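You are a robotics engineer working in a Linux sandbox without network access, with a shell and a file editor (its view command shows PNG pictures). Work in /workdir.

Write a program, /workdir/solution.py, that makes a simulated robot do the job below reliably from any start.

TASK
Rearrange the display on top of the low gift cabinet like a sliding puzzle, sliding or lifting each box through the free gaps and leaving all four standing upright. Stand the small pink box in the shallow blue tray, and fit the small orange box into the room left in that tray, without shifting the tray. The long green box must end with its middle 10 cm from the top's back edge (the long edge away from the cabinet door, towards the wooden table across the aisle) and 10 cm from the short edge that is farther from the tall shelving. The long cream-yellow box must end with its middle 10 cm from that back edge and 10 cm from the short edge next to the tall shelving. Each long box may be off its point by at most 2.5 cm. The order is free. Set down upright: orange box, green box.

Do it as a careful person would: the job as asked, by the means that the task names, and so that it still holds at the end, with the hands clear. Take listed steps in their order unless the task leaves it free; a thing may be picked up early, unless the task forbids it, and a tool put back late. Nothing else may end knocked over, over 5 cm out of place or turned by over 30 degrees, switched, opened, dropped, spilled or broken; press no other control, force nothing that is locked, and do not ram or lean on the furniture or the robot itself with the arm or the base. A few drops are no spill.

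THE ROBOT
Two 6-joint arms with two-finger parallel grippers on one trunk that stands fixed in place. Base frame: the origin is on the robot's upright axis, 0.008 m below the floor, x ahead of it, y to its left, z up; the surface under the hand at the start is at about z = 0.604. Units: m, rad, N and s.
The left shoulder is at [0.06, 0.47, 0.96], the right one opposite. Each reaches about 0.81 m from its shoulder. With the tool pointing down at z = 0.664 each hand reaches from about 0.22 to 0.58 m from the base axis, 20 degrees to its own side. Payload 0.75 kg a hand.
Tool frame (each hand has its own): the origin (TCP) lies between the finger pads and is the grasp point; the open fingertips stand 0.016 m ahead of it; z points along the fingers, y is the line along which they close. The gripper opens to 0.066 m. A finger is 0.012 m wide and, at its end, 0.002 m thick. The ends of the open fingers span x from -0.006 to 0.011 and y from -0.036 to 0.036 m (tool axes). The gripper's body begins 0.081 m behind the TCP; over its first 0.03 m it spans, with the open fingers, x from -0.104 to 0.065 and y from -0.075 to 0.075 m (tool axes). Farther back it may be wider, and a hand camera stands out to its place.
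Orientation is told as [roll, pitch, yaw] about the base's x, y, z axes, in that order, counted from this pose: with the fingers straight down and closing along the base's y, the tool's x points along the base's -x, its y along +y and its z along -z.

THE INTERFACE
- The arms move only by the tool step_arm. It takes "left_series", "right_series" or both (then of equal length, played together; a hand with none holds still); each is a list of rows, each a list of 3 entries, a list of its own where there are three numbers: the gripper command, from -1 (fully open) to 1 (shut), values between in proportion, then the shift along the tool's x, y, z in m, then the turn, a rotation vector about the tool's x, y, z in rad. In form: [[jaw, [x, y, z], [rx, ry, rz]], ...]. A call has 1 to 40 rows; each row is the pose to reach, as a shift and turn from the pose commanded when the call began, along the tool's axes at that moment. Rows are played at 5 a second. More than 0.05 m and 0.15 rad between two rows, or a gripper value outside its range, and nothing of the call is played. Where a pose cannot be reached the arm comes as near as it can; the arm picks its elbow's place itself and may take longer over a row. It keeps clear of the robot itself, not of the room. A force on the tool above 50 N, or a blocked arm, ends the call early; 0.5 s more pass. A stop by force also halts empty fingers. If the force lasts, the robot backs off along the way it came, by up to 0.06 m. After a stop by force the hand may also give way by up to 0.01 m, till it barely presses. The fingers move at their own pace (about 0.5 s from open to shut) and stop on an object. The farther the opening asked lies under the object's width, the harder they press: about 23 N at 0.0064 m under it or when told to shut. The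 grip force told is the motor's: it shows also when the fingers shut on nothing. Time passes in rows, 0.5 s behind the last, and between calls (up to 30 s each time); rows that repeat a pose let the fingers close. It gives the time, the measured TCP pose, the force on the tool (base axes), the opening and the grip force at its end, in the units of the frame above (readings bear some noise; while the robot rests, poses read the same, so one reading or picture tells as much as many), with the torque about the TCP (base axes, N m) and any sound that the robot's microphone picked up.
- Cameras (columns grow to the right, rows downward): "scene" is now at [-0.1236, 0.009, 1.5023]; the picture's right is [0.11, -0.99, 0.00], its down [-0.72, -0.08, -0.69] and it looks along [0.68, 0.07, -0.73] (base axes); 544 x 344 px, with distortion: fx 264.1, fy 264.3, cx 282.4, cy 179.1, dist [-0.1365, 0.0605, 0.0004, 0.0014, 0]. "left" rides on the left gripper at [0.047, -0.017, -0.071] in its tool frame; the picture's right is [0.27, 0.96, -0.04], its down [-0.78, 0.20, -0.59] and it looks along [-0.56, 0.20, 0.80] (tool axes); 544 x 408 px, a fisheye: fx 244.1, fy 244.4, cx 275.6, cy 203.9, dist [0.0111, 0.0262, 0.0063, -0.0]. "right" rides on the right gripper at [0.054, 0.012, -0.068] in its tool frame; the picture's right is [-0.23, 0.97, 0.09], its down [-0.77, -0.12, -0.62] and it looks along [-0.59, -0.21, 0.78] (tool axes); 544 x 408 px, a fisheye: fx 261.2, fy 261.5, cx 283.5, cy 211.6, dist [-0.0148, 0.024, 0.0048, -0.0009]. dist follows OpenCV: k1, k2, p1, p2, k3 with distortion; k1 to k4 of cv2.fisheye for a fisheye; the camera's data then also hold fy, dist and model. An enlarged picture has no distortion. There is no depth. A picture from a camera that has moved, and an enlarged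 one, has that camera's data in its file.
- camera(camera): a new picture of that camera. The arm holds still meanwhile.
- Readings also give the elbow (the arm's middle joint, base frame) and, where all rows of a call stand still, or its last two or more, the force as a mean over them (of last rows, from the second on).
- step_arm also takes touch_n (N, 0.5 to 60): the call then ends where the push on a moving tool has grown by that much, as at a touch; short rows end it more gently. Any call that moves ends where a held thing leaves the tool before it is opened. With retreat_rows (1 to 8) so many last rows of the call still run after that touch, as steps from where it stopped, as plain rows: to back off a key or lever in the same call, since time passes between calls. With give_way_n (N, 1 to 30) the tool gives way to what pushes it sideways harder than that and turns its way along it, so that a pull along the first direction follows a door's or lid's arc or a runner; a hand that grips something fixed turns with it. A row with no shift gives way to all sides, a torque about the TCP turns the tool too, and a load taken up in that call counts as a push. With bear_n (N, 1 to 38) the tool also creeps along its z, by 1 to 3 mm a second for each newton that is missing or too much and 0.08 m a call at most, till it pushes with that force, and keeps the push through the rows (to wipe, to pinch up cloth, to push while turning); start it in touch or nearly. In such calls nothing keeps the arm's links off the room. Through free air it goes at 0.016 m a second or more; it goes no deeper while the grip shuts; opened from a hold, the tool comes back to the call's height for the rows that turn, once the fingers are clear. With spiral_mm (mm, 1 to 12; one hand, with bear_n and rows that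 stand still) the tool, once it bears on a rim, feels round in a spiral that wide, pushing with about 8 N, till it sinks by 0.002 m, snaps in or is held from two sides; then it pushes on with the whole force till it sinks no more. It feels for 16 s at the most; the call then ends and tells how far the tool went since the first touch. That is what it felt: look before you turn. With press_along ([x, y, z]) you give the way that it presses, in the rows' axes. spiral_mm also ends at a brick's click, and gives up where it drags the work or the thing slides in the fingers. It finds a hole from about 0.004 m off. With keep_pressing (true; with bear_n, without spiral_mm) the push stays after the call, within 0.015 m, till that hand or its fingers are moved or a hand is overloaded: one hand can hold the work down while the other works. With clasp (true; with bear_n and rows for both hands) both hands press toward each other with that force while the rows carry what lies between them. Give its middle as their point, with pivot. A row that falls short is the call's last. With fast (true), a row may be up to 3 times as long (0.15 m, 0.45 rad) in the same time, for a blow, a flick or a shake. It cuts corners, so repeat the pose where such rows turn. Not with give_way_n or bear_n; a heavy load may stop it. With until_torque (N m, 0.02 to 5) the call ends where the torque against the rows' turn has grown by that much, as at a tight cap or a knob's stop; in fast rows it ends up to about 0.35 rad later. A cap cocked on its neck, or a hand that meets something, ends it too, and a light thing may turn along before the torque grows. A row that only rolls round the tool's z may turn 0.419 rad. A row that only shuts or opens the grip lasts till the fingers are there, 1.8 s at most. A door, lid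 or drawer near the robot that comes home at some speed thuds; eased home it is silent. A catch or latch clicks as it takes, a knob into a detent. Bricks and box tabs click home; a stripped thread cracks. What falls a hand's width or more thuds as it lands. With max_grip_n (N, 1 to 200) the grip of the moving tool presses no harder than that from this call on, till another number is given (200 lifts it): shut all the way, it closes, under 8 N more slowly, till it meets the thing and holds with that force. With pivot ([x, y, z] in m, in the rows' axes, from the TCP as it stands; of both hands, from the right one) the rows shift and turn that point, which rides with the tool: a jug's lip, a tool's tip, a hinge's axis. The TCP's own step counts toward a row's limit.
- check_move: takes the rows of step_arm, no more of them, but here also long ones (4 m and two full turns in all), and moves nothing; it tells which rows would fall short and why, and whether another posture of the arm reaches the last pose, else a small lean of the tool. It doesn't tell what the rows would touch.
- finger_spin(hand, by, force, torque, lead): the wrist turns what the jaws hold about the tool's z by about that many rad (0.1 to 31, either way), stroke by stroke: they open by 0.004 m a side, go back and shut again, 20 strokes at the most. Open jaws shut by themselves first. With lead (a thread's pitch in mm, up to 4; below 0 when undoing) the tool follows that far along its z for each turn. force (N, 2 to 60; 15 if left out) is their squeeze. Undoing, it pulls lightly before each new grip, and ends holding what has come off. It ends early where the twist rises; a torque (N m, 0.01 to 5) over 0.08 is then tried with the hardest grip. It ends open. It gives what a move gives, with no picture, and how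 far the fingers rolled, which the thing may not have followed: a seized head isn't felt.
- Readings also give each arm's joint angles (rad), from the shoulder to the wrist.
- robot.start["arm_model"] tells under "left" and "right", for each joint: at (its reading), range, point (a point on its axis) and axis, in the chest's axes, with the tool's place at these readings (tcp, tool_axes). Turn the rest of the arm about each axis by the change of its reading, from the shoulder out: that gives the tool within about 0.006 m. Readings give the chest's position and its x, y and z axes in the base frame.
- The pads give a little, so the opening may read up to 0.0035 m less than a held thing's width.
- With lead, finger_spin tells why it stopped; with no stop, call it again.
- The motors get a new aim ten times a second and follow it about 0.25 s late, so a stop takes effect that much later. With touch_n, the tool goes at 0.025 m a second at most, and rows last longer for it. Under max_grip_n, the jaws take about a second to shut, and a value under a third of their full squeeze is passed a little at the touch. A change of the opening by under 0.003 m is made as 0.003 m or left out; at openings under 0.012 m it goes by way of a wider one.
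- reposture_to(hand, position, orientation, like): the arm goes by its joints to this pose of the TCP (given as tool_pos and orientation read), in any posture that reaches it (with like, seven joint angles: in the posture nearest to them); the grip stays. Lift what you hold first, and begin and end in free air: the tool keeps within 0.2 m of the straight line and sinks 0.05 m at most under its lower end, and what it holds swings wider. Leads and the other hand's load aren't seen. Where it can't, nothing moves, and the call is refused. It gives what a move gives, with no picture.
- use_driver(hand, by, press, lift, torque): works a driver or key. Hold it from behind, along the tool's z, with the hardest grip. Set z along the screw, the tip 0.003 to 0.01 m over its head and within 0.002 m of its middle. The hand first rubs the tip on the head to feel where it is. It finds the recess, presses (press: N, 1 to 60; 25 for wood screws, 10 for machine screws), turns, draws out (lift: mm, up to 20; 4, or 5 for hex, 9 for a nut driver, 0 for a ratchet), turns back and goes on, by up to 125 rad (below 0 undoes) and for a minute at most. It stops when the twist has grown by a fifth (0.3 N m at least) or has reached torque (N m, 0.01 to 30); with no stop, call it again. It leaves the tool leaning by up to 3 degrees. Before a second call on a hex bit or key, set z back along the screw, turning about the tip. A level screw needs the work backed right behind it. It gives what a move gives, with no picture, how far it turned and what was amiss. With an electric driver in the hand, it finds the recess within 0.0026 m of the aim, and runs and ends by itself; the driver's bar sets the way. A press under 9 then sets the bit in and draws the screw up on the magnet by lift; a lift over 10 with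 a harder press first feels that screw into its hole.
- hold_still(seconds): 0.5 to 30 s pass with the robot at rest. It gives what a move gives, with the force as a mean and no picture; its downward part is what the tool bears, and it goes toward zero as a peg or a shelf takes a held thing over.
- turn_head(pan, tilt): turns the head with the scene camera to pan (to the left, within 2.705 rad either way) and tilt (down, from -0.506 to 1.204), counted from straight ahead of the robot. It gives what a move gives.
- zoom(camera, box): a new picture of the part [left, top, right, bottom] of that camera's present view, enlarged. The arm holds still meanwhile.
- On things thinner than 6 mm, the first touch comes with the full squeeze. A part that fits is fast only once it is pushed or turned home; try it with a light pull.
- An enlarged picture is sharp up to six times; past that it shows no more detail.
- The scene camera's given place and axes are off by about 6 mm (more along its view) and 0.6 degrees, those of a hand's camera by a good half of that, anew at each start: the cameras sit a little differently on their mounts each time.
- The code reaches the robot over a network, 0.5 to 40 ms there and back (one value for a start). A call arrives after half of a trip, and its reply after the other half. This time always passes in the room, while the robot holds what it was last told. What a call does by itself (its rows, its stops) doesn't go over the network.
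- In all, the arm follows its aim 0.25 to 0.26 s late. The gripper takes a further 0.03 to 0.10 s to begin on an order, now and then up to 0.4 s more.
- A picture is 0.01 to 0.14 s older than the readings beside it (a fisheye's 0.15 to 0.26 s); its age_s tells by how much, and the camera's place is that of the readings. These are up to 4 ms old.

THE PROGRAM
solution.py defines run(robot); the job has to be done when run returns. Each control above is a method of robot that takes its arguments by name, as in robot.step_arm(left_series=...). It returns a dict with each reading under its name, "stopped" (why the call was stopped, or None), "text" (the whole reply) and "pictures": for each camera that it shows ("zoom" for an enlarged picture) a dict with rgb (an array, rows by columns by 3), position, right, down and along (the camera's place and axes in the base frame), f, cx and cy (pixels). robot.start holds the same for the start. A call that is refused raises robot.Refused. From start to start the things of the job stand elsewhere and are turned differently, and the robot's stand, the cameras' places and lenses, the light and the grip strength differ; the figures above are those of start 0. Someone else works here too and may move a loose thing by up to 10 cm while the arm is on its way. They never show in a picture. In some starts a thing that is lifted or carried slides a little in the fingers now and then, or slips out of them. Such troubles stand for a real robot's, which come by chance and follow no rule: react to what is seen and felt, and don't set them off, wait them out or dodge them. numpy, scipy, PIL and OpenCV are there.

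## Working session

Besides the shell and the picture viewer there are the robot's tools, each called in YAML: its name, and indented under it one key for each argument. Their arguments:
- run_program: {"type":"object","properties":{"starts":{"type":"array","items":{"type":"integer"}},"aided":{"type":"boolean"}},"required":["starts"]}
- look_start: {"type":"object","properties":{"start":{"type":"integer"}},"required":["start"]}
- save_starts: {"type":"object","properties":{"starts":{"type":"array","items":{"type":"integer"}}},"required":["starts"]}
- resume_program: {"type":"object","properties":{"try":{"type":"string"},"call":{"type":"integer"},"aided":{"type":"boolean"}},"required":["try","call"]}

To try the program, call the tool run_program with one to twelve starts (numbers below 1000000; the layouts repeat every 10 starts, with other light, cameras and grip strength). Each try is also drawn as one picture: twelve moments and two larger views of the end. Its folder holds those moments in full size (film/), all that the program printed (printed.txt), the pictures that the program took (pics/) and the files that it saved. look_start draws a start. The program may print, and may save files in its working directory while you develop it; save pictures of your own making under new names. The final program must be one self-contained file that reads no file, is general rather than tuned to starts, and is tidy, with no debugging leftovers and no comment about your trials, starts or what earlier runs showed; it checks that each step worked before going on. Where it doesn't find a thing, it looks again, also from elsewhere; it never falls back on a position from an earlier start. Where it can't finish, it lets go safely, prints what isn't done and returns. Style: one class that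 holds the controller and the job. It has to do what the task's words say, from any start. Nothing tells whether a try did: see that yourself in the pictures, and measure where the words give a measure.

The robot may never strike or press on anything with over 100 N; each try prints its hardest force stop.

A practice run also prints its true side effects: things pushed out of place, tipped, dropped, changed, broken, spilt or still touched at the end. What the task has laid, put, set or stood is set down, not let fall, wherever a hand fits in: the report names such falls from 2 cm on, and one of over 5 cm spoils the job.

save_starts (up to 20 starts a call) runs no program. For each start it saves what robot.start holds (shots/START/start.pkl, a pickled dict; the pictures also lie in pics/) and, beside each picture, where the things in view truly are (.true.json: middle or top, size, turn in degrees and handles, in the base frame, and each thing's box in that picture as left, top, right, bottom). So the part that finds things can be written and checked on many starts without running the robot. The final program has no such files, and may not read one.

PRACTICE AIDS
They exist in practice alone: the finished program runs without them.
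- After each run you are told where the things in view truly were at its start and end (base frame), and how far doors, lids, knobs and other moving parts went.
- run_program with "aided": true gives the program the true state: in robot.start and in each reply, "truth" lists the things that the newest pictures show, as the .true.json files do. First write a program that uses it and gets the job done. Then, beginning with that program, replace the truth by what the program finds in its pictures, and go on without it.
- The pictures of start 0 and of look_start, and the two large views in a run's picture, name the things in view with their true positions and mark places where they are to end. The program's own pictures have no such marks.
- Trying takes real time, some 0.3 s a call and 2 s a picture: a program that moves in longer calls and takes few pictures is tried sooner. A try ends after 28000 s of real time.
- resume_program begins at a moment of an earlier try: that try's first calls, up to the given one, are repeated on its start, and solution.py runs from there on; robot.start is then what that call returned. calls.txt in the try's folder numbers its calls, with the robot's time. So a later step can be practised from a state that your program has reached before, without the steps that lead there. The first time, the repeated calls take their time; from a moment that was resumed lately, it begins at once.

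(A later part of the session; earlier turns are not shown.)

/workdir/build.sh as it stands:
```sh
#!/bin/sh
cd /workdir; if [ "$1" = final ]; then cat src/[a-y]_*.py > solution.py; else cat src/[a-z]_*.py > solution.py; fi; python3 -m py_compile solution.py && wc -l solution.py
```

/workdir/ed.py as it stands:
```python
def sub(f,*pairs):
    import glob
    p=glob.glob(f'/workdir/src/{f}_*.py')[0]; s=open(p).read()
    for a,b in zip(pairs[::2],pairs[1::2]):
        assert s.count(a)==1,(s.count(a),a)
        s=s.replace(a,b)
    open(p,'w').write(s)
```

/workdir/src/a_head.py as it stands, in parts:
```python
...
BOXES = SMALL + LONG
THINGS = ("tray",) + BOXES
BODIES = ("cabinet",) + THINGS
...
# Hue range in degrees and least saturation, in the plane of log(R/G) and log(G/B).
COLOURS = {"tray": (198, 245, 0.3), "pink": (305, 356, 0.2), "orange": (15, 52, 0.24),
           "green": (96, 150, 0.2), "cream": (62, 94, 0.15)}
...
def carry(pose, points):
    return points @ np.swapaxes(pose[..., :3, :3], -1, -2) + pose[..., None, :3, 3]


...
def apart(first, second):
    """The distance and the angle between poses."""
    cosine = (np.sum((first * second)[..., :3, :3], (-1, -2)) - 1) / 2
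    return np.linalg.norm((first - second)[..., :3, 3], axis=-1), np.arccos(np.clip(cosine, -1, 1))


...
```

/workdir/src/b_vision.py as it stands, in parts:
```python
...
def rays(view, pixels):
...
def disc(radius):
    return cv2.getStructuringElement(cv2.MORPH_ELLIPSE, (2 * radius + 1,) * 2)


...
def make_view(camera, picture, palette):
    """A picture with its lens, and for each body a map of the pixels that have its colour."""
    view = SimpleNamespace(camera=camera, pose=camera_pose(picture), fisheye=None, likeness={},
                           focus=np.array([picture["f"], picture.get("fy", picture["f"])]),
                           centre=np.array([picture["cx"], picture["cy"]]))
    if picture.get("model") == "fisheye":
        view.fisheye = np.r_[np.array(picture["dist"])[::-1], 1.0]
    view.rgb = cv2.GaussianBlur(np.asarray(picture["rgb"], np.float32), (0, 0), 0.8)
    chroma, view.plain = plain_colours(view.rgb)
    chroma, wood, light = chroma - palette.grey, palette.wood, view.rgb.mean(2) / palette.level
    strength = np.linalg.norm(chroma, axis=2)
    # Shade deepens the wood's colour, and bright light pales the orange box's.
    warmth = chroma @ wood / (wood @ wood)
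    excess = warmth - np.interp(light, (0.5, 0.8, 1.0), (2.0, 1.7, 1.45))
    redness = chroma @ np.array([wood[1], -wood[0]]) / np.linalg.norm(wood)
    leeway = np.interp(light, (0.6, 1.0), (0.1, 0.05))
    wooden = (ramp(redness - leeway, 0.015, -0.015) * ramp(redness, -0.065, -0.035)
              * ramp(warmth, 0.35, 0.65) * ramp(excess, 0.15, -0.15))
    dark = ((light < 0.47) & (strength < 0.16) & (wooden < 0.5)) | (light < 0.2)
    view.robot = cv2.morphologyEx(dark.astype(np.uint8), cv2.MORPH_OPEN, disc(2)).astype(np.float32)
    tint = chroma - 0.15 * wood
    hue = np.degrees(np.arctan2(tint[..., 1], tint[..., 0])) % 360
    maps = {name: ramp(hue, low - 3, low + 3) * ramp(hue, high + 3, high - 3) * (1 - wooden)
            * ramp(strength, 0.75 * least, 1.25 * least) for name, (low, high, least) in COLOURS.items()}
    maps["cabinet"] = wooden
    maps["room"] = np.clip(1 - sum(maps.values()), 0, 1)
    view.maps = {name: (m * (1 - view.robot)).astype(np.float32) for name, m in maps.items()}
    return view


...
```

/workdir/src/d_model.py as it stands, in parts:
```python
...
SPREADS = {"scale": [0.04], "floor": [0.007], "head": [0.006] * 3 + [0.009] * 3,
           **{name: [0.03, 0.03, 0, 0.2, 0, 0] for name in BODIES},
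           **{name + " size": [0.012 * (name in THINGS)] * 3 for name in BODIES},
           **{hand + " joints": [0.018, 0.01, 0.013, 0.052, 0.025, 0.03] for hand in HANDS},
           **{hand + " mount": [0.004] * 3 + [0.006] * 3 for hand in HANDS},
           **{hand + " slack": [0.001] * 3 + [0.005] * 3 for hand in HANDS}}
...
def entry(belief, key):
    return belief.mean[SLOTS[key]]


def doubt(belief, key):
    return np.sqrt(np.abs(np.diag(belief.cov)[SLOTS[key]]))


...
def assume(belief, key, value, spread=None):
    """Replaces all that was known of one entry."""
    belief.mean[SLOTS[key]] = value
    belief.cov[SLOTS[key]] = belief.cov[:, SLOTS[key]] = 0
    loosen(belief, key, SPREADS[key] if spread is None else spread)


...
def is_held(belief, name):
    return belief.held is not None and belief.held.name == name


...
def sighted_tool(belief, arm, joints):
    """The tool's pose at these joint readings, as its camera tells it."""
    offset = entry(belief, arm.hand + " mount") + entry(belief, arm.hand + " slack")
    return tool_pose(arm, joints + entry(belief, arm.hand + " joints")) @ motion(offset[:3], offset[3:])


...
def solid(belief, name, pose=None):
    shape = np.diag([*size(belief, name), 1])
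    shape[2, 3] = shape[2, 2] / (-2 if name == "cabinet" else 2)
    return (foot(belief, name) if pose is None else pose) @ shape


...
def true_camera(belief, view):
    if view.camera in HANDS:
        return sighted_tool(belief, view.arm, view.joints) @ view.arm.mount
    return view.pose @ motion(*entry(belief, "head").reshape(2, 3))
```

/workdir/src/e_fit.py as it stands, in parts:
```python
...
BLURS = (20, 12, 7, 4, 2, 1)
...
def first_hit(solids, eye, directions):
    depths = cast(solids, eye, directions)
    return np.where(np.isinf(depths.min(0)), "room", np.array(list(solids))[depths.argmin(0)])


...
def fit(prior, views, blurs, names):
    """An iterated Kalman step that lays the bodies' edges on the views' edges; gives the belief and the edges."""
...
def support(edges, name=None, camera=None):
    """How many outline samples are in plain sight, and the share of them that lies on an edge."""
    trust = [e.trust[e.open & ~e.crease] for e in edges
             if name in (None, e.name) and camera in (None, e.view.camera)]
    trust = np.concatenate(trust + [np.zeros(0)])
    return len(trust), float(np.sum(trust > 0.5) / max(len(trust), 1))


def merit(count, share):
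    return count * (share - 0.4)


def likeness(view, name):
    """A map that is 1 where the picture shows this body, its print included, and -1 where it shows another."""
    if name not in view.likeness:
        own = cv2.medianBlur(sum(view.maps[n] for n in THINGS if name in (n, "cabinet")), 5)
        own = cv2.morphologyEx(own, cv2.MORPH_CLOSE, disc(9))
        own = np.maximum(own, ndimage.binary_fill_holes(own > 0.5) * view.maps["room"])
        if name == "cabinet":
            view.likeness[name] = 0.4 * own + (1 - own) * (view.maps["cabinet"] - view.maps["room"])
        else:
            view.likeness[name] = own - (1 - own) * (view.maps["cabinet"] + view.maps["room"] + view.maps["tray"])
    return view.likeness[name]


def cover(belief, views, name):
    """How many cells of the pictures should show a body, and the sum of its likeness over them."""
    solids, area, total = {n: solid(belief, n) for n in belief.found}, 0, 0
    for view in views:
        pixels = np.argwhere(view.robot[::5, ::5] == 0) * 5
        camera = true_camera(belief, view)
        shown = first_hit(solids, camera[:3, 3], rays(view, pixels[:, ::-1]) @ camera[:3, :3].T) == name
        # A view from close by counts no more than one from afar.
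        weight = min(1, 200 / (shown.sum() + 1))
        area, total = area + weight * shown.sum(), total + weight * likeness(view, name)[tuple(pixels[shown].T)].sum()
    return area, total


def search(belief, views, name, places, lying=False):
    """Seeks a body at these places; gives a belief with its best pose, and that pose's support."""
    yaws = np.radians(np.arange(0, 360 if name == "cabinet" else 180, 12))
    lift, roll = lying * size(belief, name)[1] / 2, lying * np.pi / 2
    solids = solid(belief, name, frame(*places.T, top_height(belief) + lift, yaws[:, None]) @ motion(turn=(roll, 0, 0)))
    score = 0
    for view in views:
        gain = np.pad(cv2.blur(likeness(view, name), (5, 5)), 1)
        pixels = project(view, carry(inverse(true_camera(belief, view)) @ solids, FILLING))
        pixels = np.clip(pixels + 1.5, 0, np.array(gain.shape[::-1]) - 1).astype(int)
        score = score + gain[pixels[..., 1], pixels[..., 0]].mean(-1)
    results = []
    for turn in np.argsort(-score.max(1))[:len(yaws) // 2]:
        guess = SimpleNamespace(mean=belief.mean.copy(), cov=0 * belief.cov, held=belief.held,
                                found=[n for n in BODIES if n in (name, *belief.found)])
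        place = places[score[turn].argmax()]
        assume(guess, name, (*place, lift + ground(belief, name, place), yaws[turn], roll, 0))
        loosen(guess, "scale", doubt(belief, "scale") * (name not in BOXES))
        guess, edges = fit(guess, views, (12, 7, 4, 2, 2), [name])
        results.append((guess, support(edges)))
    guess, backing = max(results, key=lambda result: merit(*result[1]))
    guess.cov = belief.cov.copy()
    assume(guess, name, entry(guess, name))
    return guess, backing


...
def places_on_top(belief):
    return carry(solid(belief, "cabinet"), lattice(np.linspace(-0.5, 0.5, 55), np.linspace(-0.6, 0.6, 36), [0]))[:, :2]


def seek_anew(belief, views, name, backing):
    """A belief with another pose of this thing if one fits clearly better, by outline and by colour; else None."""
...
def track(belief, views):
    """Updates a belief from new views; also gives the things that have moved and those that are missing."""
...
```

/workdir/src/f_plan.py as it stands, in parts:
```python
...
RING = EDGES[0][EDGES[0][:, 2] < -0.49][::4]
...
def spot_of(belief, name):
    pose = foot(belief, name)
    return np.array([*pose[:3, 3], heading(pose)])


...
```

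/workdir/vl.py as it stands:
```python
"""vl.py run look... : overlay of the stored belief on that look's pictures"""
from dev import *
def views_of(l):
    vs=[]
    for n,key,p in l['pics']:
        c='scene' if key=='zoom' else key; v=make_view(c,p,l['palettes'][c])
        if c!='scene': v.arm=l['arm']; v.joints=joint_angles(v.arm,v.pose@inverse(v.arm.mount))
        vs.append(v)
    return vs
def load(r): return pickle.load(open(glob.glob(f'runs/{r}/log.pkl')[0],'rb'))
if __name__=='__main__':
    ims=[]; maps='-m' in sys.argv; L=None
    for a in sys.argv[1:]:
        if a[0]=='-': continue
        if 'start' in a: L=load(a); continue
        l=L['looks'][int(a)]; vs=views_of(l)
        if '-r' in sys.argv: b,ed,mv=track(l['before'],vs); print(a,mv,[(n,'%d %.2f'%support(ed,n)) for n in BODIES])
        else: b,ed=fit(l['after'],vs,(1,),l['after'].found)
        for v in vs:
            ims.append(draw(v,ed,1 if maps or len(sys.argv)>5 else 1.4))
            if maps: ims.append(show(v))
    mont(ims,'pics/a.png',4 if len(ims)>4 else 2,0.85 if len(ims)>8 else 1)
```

View /workdir/pics/a.png

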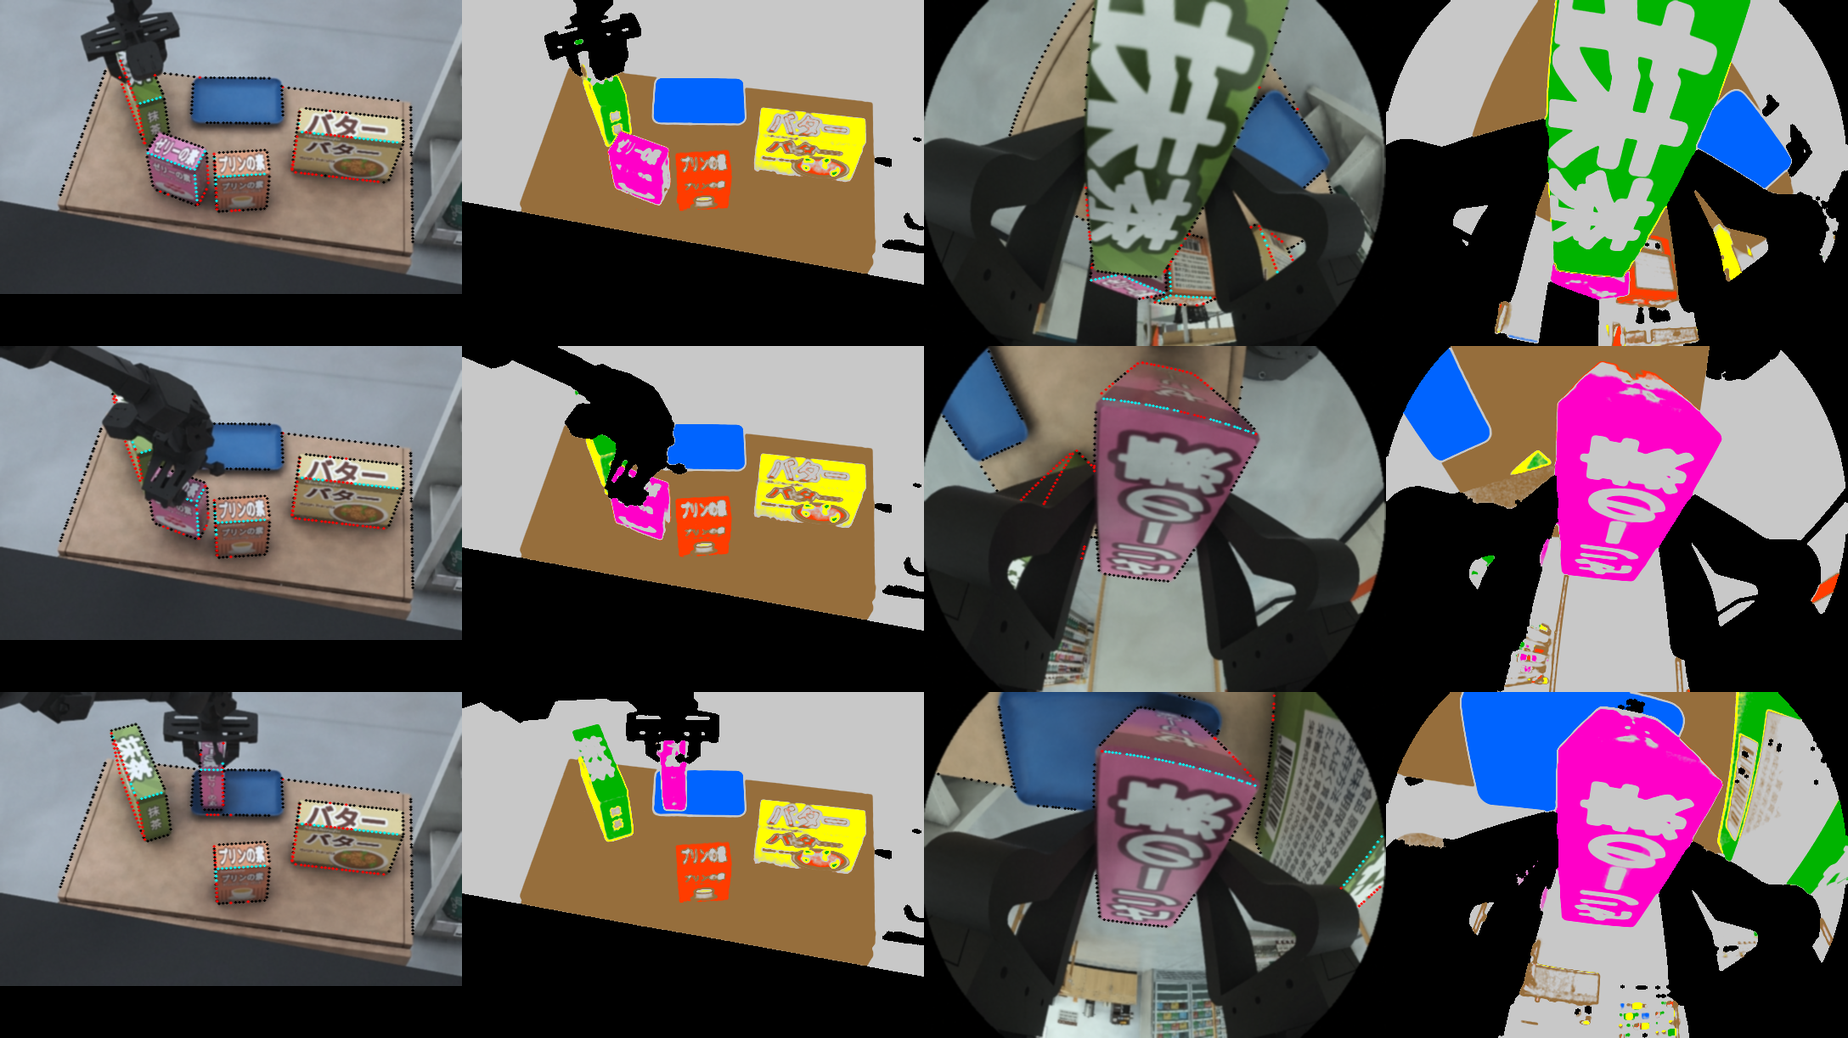

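```bash
cd /workdir && cat > t9.py <<'E'
from vl import *
np.set_printoptions(precision=2)
for r in sys.argv[1:]:
    if r[0]=='-': continue
    L=load(r); S=[];C=[];t=time.time()
    for k,l in enumerate(L['looks']):
        vs=views_of(l)
        if '-t' in sys.argv:
            b,mv,ms=track(l['before'],vs)
            if mv or ms: print(r,k,mv,ms)
        else: b=l['after']
        ed=fit(b,vs,(2,1),BODIES)[1]
        S.append([support(ed,n)[1] for n in BODIES]); C.append([(x+8)/(a+8) for a,x in [cover(b,vs,n) for n in THINGS]])
    print(r,'%.1fs'%((time.time()-t)/len(S)),'support',np.mean(S,0),np.min(S,0),'cover',np.mean(C,0),np.min(C,0),np.argmin(C,0))
E
export OMP_NUM_THREADS=1; python3 t9.py 012_start0 012_start3 012_start4 012_start7
python3 - <<'E'
from ed import sub
s=open('src/e_fit.py').read()
a=s.index('def likeness('); b=s.index('def search(')
s=s[:a]+'''def likeness(view, name):
    """A map that is 1 where the picture shows this body, its print included, and -1 where it shows the background."""
    own = cv2.morphologyEx(sum(view.maps[n] for n in THINGS if name in (n, "cabinet")), cv2.MORPH_CLOSE, disc(9))
    own = np.maximum(own, ndimage.binary_fill_holes(own > 0.5) * view.maps["room"])
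    if name == "cabinet":
        return 0.4 * own + (1 - own) * (view.maps["cabinet"] - view.maps["room"])
    return own - (1 - own) * (view.maps["cabinet"] + view.maps["tray"] + view.maps["room"])


def cover(belief, views, name):
    """How many cells of the pictures should show a thing, and how many more show its colour than what is behind it."""
    solids, area, total = {n: solid(belief, n) for n in belief.found}, 0, 0
    for view in views:
        cells, camera = np.argwhere(view.robot[::5, ::5] == 0) * 5, true_camera(belief, view)
        sights = rays(view, cells[:, ::-1]) @ camera[:3, :3].T
        shown = first_hit(solids, camera[:3, 3], sights) == name
        behind = first_hit({n: s for n, s in solids.items() if n != name}, camera[:3, 3], sights[shown])
        lead = sum(view.maps[n][tuple(cells[shown].T)] @ ((n == name) - 1.0 * (behind == n)) for n in solids)
        # A view from close by counts no more than one from afar.
        weight = min(1, 200 / (len(behind) + 1))
        area, total = area + weight * len(behind), total + weight * lead
    return area, total


'''+s[b:]
open('src/e_fit.py','w').write(s)
sub('b',' likeness={},','',
'''    dark = ((light < 0.47) & (strength < 0.16) & (wooden < 0.5)) | (light < 0.2)
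''','''    dark = light < np.select([(strength < 0.16) & (wooden < 0.5), strength < 0.25], (0.47, 0.33), 0.2)
''','''tint[..., 0])) % 360''','''tint[..., 0]))
    hue = np.where(hue < 5, hue + 360, hue)''',
'''    maps["cabinet"] = wooden
''','''    # Where green blends into the wood, it passes through the hue of cream.
    blend = maps["cream"] * cv2.dilate(cv2.morphologyEx(maps["green"], cv2.MORPH_OPEN, disc(1)), disc(2))
    maps["green"], maps["cream"], maps["cabinet"] = maps["green"] + blend, maps["cream"] - blend, wooden
''')
sub('a','''{"tray": (198, 245, 0.3), "pink": (305, 356, 0.2), "orange": (15, 52, 0.24),''','''{"tray": (198, 270, 0.3), "pink": (275, 362, 0.2), "orange": (10, 52, 0.24),''')
E
python3 t9.py 012_start0 012_start3 012_start4 012_start7
```

```text
012_start0 0.3s support [0.97 0.77 0.81 0.74 0.72 0.54] [0.87 0.56 0.53 0.42 0.54 0.39] cover [0.35 0.85 0.65 0.46 0.29] [-0.17  0.43  0.25  0.16  0.02] [27 10  6 13  7]
012_start3 0.3s support [0.97 0.99 0.96 0.99 0.92 0.69] [0.87 0.94 0.9  0.93 0.82 0.56] cover [0.83 0.87 0.83 0.78 0.47] [0.63 0.63 0.55 0.41 0.11] [22  5 18  6 11]
012_start4 0.3s support [0.98 0.79 0.85 0.87 0.81 0.79] [0.91 0.29 0.56 0.52 0.66 0.63] cover [0.42 0.64 0.79 0.3  0.32] [-0.16  0.07  0.42 -0.11  0.04] [26 29 14 15  5]
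012_start7 0.3s support [0.98 0.94 0.78 0.9  0.62 0.66] [0.96 0.73 0.58 0.67 0.07 0.47] cover [0.72 0.83 0.64 0.26 0.56] [ 0.25  0.69  0.25 -0.3   0.4 ] [19  8  7 13  8]
012_start0 0.2s support [0.98 0.86 0.87 0.81 0.76 0.56] [0.91 0.68 0.62 0.53 0.57 0.41] cover [0.68 0.79 0.59 0.54 0.2 ] [ 0.39  0.72  0.42  0.36 -0.  ] [25 13  6 13 10]
012_start3 0.2s support [0.99 0.99 0.98 0.99 0.94 0.7 ] [0.96 0.95 0.92 0.95 0.82 0.56] cover [0.91 0.79 0.49 0.71 0.36] [0.8  0.69 0.39 0.65 0.26] [22  5  0 23 11]
012_start4 0.2s support [0.98 0.84 0.9  0.89 0.81 0.79] [0.89 0.4  0.64 0.58 0.67 0.69] cover [0.62 0.66 0.65 0.51 0.38] [0.26 0.49 0.48 0.34 0.28] [28 26 14 14 12]
012_start7 0.2s support [0.98 0.95 0.85 0.9  0.7  0.66] [0.96 0.75 0.67 0.67 0.33 0.46] cover [0.84 0.77 0.42 0.54 0.35] [0.64 0.68 0.27 0.37 0.3 ] [19 12  2 10  8]
```

```bash
cd /workdir && python3 vl.py 012_start0 10 25 012_start4 28 14 -m
```

```text
(no output)
```

View /workdir/pics/a.png

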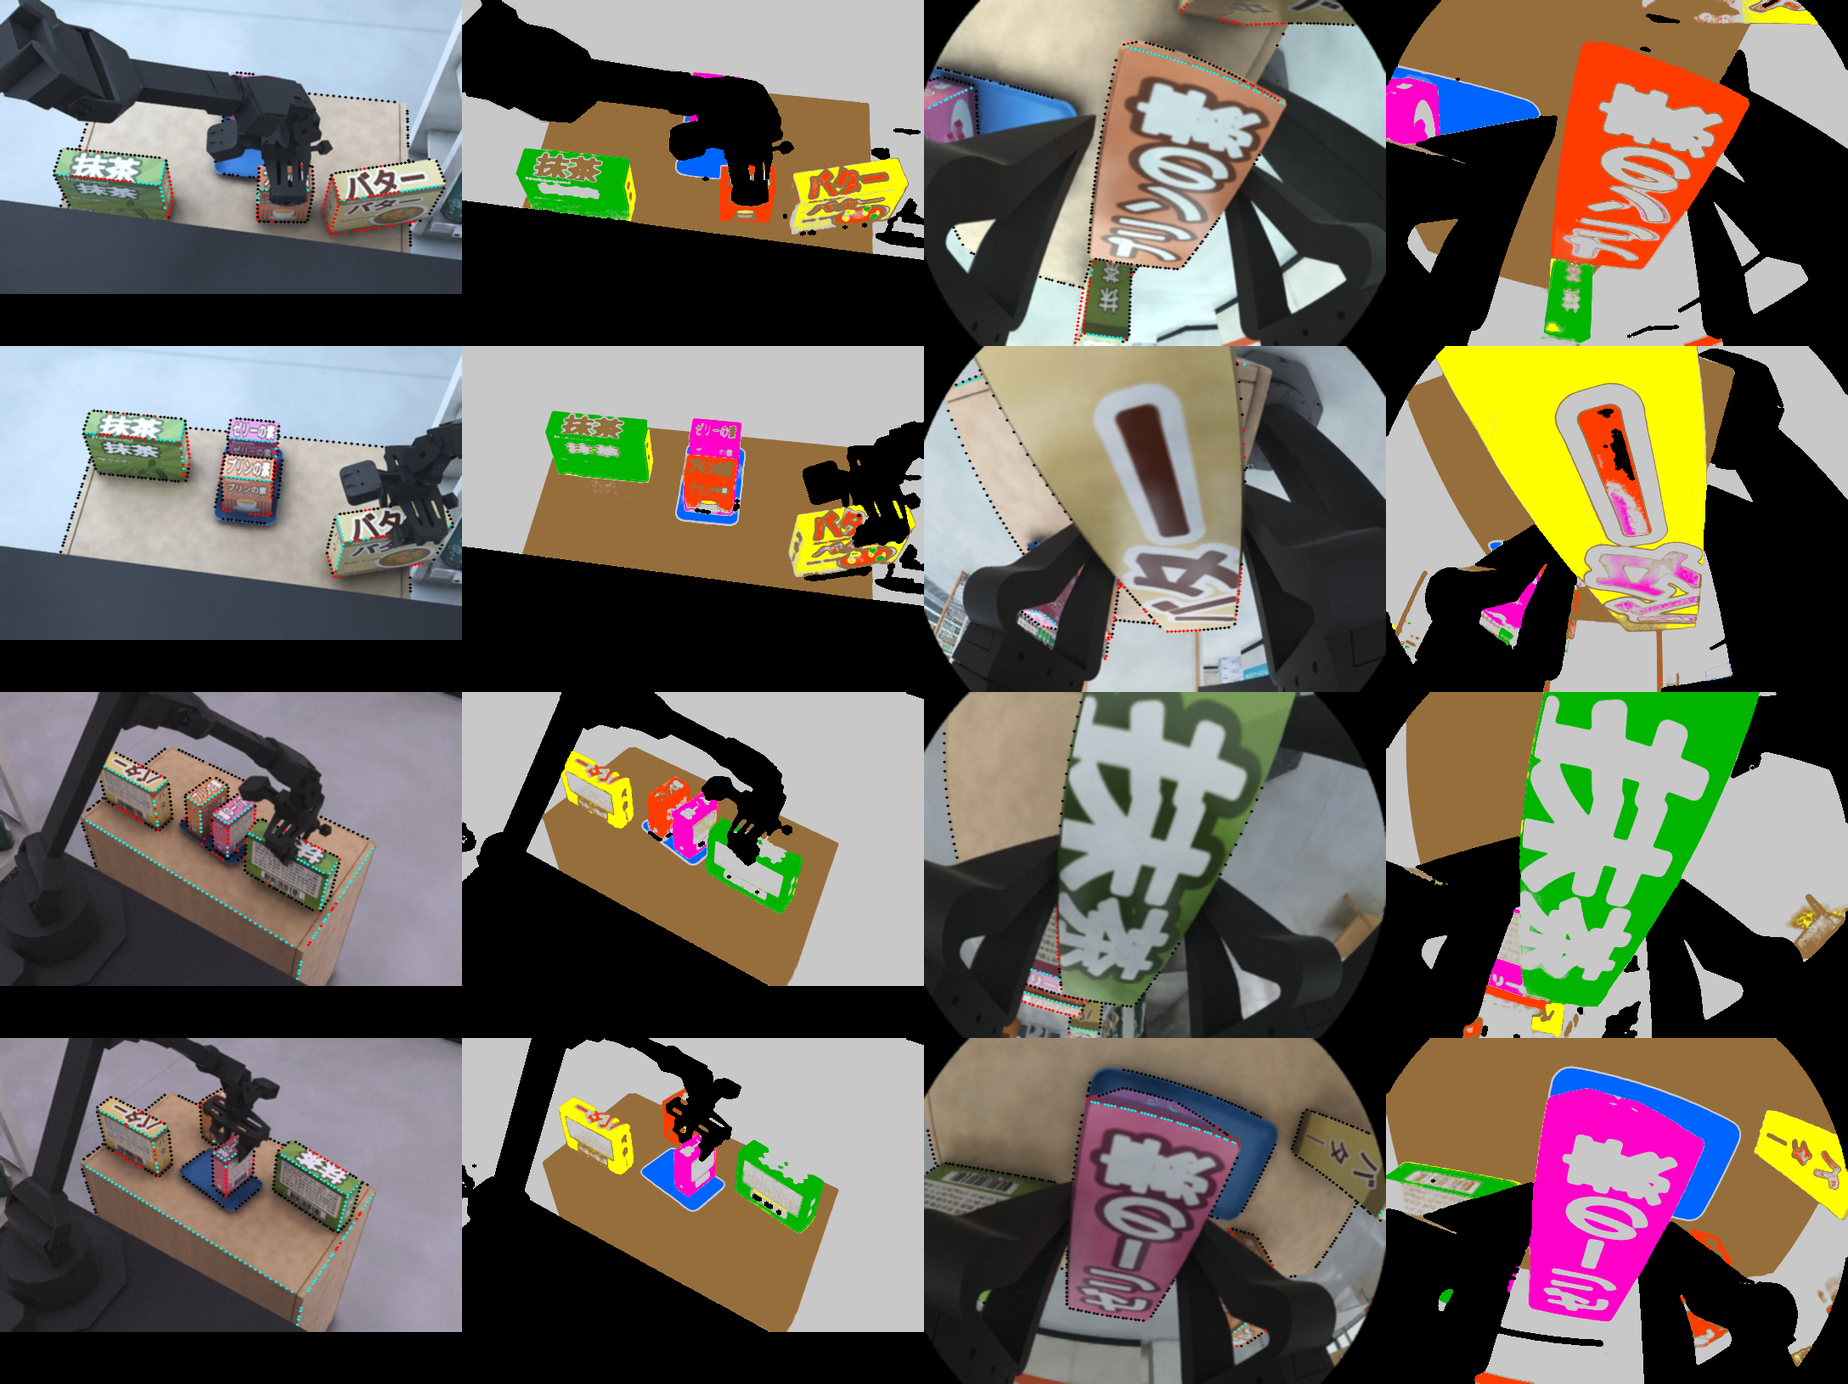

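```bash
cd /workdir && python3 - <<'E'
from ed import sub
sub('e','''    area, old = cover(belief, views, name)
    if backing[1] > 0.75 or (backing[1] > 0.55 and old > 0.8 * area):
        return None
''','''    if backing[1] > 0.75:
        return None
''','''    new_area, new = cover(guess, views, name)
    better = merit(*new_backing) > merit(*backing) + 8 and new > max(old + 0.08 * new_area + 5, 0.5 * new_area)
''','''    area, new = cover(guess, views, name)
    better = merit(*new_backing) > merit(*backing) + 6 and new > max(cover(belief, views, name)[1], 0) + 0.06 * area + 5
''','if total < 0.2 * area - 8 or','if total < -0.25 * area - 8 or')
E
cat > t10.py <<'E'
from vl import *
import copy
R=np.random.default_rng(int(sys.argv[1])); ok=0; N=0
for r in sys.argv[2:]:
    L=load(r)
    for k,l in enumerate(L['looks']):
        if k==0 or R.random()<.3: continue
        vs=views_of(l); b=copy.deepcopy(l['before']); n=R.choice([n for n in THINGS if not is_held(b,n)]); d=R.uniform(.01,.1); a=R.uniform(0,7)
        entry(b,n)[[0,1,3]]+=(d*np.cos(a),d*np.sin(a),R.normal()*.2)
        b,mv,ms=track(b,vs); E={m:1e3*np.abs(carry(solid(b,m),RING).mean(0)-carry(solid(l['after'],m),RING).mean(0)).max() for m in THINGS}
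        q=vs[-1].joints if len(vs)>1 else None
        te=0 if q is None else 1e3*apart(sighted_tool(b,l['arm'],q),sighted_tool(l['after'],l['arm'],q))[0]
        N+=1
        if max(E.values())>3 or ms or te>2: print(r,k,n,'%d'%(d*1e3),mv,ms,{m:round(e) for m,e in E.items() if e>3},'tool %.1f'%te,'area %d'%cover(l['after'],vs,n)[0],np.array(cover(b,vs,n)),flush=True)
        else: ok+=1
print(ok,N)
E
export OMP_NUM_THREADS=1; (python3 t9.py -t 012_start0 012_start3 012_start4 012_start7 > /tmp/a.txt & python3 t10.py 0 012_start0 012_start3 012_start4 012_start7 > /tmp/b.txt; wait); cat /tmp/a.txt /tmp/b.txt
```

```text
012_start0 2.4s support [0.98 0.85 0.87 0.81 0.76 0.56] [0.91 0.7  0.63 0.53 0.57 0.41] cover [0.68 0.79 0.59 0.54 0.2 ] [ 0.39  0.72  0.42  0.36 -0.  ] [25  3  6 13 10]
012_start3 1.2s support [0.99 0.99 0.98 0.99 0.94 0.69] [0.96 0.95 0.93 0.95 0.81 0.56] cover [0.91 0.79 0.49 0.71 0.36] [0.82 0.69 0.39 0.65 0.26] [22  5  0 23 11]
012_start4 1.2s support [0.98 0.84 0.91 0.89 0.82 0.79] [0.91 0.42 0.61 0.58 0.67 0.69] cover [0.63 0.65 0.65 0.51 0.38] [0.26 0.49 0.48 0.34 0.28] [28 29 14 14 12]
012_start7 2.4s support [0.98 0.95 0.85 0.9  0.7  0.66] [0.96 0.76 0.67 0.67 0.33 0.44] cover [0.85 0.77 0.42 0.53 0.35] [0.67 0.68 0.27 0.37 0.3 ] [18 12  2 10  8]
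012_start0 1 orange 13 [] [] {'orange': 4} tool 3.7 area 377 [370.1 225.1]
012_start0 10 tray 42 ['tray'] [] {'tray': 5} tool 0.1 area 260 [260.3 176.2]
012_start0 13 tray 84 ['tray'] [] {'tray': 6} tool 0.8 area 283 [280.5 221.2]
012_start0 22 cream 57 [] [] {'tray': 3, 'pink': 4, 'orange': 3, 'green': 3, 'cream': 44} tool 18.3 area 399 [398.9  31.6]
012_start3 2 tray 93 ['tray'] [] {'tray': 5} tool 0.0 area 199 [199.1 182.5]
012_start4 25 orange 77 ['orange'] [] {'orange': 3} tool 0.2 area 194 [193.  135.4]
012_start4 26 orange 73 ['orange'] [] {'orange': 3} tool 0.1 area 142 [143.  106.3]
012_start4 28 tray 48 [] ['tray'] {'tray': 40} tool 0.2 area 40 [ 70.  -30.6]
012_start4 29 pink 84 ['pink'] [] {'pink': 3} tool 0.2 area 268 [269.  127.4]
012_start7 13 green 99 [] [] {'green': 98} tool 0.0 area 101 [54. -9.]
012_start7 19 tray 30 ['tray'] [] {'pink': 8} tool 0.2 area 257 [240.  171.3]
67 78
```

```bash
cd /workdir && python3 - <<'E'
from ed import sub
sub('e','''    belief, edges = fit(prior, views, BLURS, BODIES)
    for name in standing:
        guess = seek_anew(belief, views, name, support(edges, name))
        if guess:
            assume(prior, name, entry(guess, name), np.maximum(SPREADS[name], doubt(guess, name)))
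            moved.append(name)
''','''    # The head's view goes first, so that a thing's move isn't taken for an error of the hand.
    for count in range(len(views)):
        belief, edges = fit(prior, views[:count + 1], BLURS, BODIES)
        for name in standing:
            guess = seek_anew(belief, views[:count + 1], name, support(edges, name))
            if guess:
                assume(prior, name, entry(guess, name), np.maximum(SPREADS[name], doubt(guess, name)))
                moved.append(name)
''','''    if name in BOXES and guesses[0][1][1] < 0.75:
''','''    if name in BOXES and guesses[0][1][1] < 0.55:
''')
E
sed -i 's/if k==0 or R.random()<.3: continue/hov=k and k+1<len(L["looks"]) and l["arm"] and not l["before"].held and not L["looks"][k-1]["before"].held\n        if not hov: continue/; s/n=R.choice(\[n for n in THINGS if not is_held(b,n)\])/n=min(BOXES,key=lambda n: apart(foot(b,n),l["arm"].command)[0])/' t10.py
export OMP_NUM_THREADS=1; (python3 t10.py 1 012_start0 012_start3 012_start4 012_start7 012_start0 > /tmp/a.txt & python3 t10.py 2 012_start0 012_start3 012_start4 012_start7 012_start7 > /tmp/b.txt; wait); cat /tmp/a.txt /tmp/b.txt; ./build.sh
```

```text
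012_start0 23 cream 20 [] [] {'cream': 18} tool 7.7 area 399 [399.2  62.7]
012_start3 9 cream 83 [] [] {'cream': 84} tool 2.2 area 399 [398.9 116.4]
012_start3 11 cream 17 [] [] {'cream': 15} tool 1.9 area 399 [399.1  86.3]
012_start4 2 orange 23 ['orange'] [] {'orange': 3} tool 0.6 area 298 [298.4 171.8]
012_start0 24 cream 98 ['cream'] [] {'cream': 27} tool 0.8 area 399 [393.9 101.4]
52 57
012_start0 24 cream 86 ['cream'] [] {'cream': 25} tool 0.7 area 399 [396.9  99.4]
012_start4 19 orange 10 [] [] {} tool 2.7 area 281 [283.9 174.6]
52 54
1335 solution.py
```

```bash
cd /workdir && python3 - <<'E'
from ed import sub
sub('e','''        lead = sum(view.maps[n][tuple(cells[shown].T)] @ ((n == name) - 1.0 * (behind == n)) for n in solids)
''','''        lead = view.maps[name][tuple(cells[shown].T)].sum() - sum(
            cv2.morphologyEx(view.maps[n], cv2.MORPH_OPEN, disc(3))[tuple(cells[shown][behind == n].T)].sum()
            for n in set(behind) - {"room"})
''')
E
cat > t11.py <<'E'
from vl import *
import copy,dev
old=dev.seek_anew
def sk(b,vs,n,bk):
    if n=='cream':
        g,nb=search(b,vs,n,places_on_top(b)); print('   ',len(vs),'old %d %.2f'%bk,'new %d %.2f'%nb,np.array(cover(b,vs,n)),np.array(cover(g,vs,n)),(spot_of(b,n)-ref)*1e3,(spot_of(g,n)-ref)*1e3)
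    return old(b,vs,n,bk)
dev.seek_anew=sk
for r,k,d in (('012_start0',23,.02),('012_start0',23,-.02),('012_start3',9,.083),('012_start3',9,-.083),('012_start3',11,.017),('012_start3',11,-.017),('012_start0',24,.09)):
    l=load(r)['looks'][k]; vs=views_of(l); b=copy.deepcopy(l['before']); n='cream'; a=entry(b,n)[3]; ref=spot_of(l['after'],n)
    entry(b,n)[:2]+=(d*np.cos(a),d*np.sin(a)); print(r,k,d); b,mv,ms=track(b,vs); print(mv,ms,(spot_of(b,n)-ref)*1e3)
E
export OMP_NUM_THREADS=1; python3 t11.py
```

```text
012_start0 23 0.02
    1 old 63 0.27 new 60 0.63 [199.4  22.1] [199.4  61.5] [-5.7 19.1  0.1 -7.3] [  1.4  -0.3   0.1 -18.3]
    2 old 153 0.61 new 155 0.64 [399.2 140.3] [399.2 140.3] [-0.2 -0.  -0.   1.1] [-0.2 -0.1 -0.  -3.2]
['cream'] [] [-0.2 -0.  -0.   1.1]
012_start0 23 -0.02
    1 old 53 0.28 new 59 0.61 [199.3  51.4] [199.4  62.2] [  6.7 -18.7   0.   -8.1] [  1.4  -0.2   0.  -17.1]
    2 old 138 0.49 new 153 0.62 [399.1 135.9] [399.2 140.7] [  6.1 -18.7   0.1   0.3] [ 0.  -0.2  0.1 -2.7]
[] [] [  6.1 -18.7   0.1   0.3]
012_start3 9 0.083
    1 old 63 0.24 new 71 0.77 [199.4 -45.4] [199.5  89.1] [ 0.3 82.7  0.1 -2.5] [ 0.  -0.6  0.1 -7.2]
    2 old 158 0.72 new 159 0.73 [399.1 171.5] [399.1 173.2] [-0.1 -0.2 -0.  -1.3] [ 0.1 -0.3 -0.  -2. ]
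['cream'] [] [-0.1 -0.2 -0.  -1.3]
012_start3 9 -0.083
    1 old 49 0.20 new 71 0.77 [199.4  58.6] [199.5  88.9] [ -1.  -83.5   0.1  -2. ] [ 0.  -0.5  0.1 -8.6]
    2 old 158 0.72 new 158 0.73 [399.1 171.5] [399.1 173.3] [-0.1 -0.2 -0.  -1.6] [ 0.1 -0.3 -0.  -2.7]
['cream'] [] [-0.1 -0.2 -0.  -1.6]
012_start3 11 0.017
    1 old 61 0.18 new 63 0.70 [199.3  36.4] [199.3  78.5] [-0.1 16.7  0.1  1.2] [ 0.3 -0.4  0.1 -4.7]
    2 old 151 0.55 new 150 0.59 [399.3 128. ] [399.3 126.4] [-0.   0.  -0.  -0.6] [-0.2  0.  -0.  -4.3]
['cream'] [] [-0.   0.  -0.  -0.6]
012_start3 11 -0.017
    1 old 60 0.20 new 63 0.68 [199.3  61.6] [199.3  78.5] [ -0.3 -17.3   0.1   2.6] [ 0.4 -0.4  0.1 -4.8]
    2 old 158 0.34 new 150 0.59 [399.3 111. ] [399.3 127.4] [ -0.2 -17.   -0.   -0.8] [-0.1 -0.  -0.  -4.1]
[] [] [ -0.2 -17.   -0.   -0.8]
012_start0 24 0.09
    1 old 63 0.16 new 49 0.53 [199.5 -73.3] [199.2  50.3] [-28.   85.7  -0.    9.3] [ 1.9 -0.1 -0.   0.8]
    2 old 133 0.57 new 95 0.13 [399.2 162.2] [367.9 101.4] [-0.1  0.   0.  -1.5] [  40.6  -11.1    0.  -739.1]
['cream'] [] [-0.1  0.   0.  -1.5]
```

```bash
cd /workdir && python3 - <<'E'
from ed import sub
sub('e','''    area, new = cover(guess, views, name)
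    better = merit(*new_backing) > merit(*backing) + 6 and new > max(cover(belief, views, name)[1], 0) + 0.06 * area + 5
    return guess if better else None
''','''    by_outline = merit(*new_backing) - merit(*backing)
    by_colour = cover(guess, views, name)[1] - max(cover(belief, views, name)[1], 0)
    return guess if by_outline > 6 and by_colour > max(0, 32 - 2 * by_outline) else None
''')
E
export OMP_NUM_THREADS=1; python3 t11.py | grep -v old; ./build.sh
```

```text
012_start0 23 0.02
['cream'] [] [-0.2 -0.  -0.   1.1]
012_start0 23 -0.02
['cream'] [] [-0.2 -0.  -0.   1.2]
012_start3 9 0.083
['cream'] [] [-0.1 -0.2 -0.  -1.3]
012_start3 9 -0.083
['cream'] [] [-0.1 -0.2 -0.  -1.6]
012_start3 11 0.017
['cream'] [] [-0.   0.  -0.  -0.6]
012_start3 11 -0.017
['cream'] [] [-0.1 -0.  -0.  -0.8]
012_start0 24 0.09
['cream'] [] [-0.1  0.   0.  -1.5]
1337 solution.py
```

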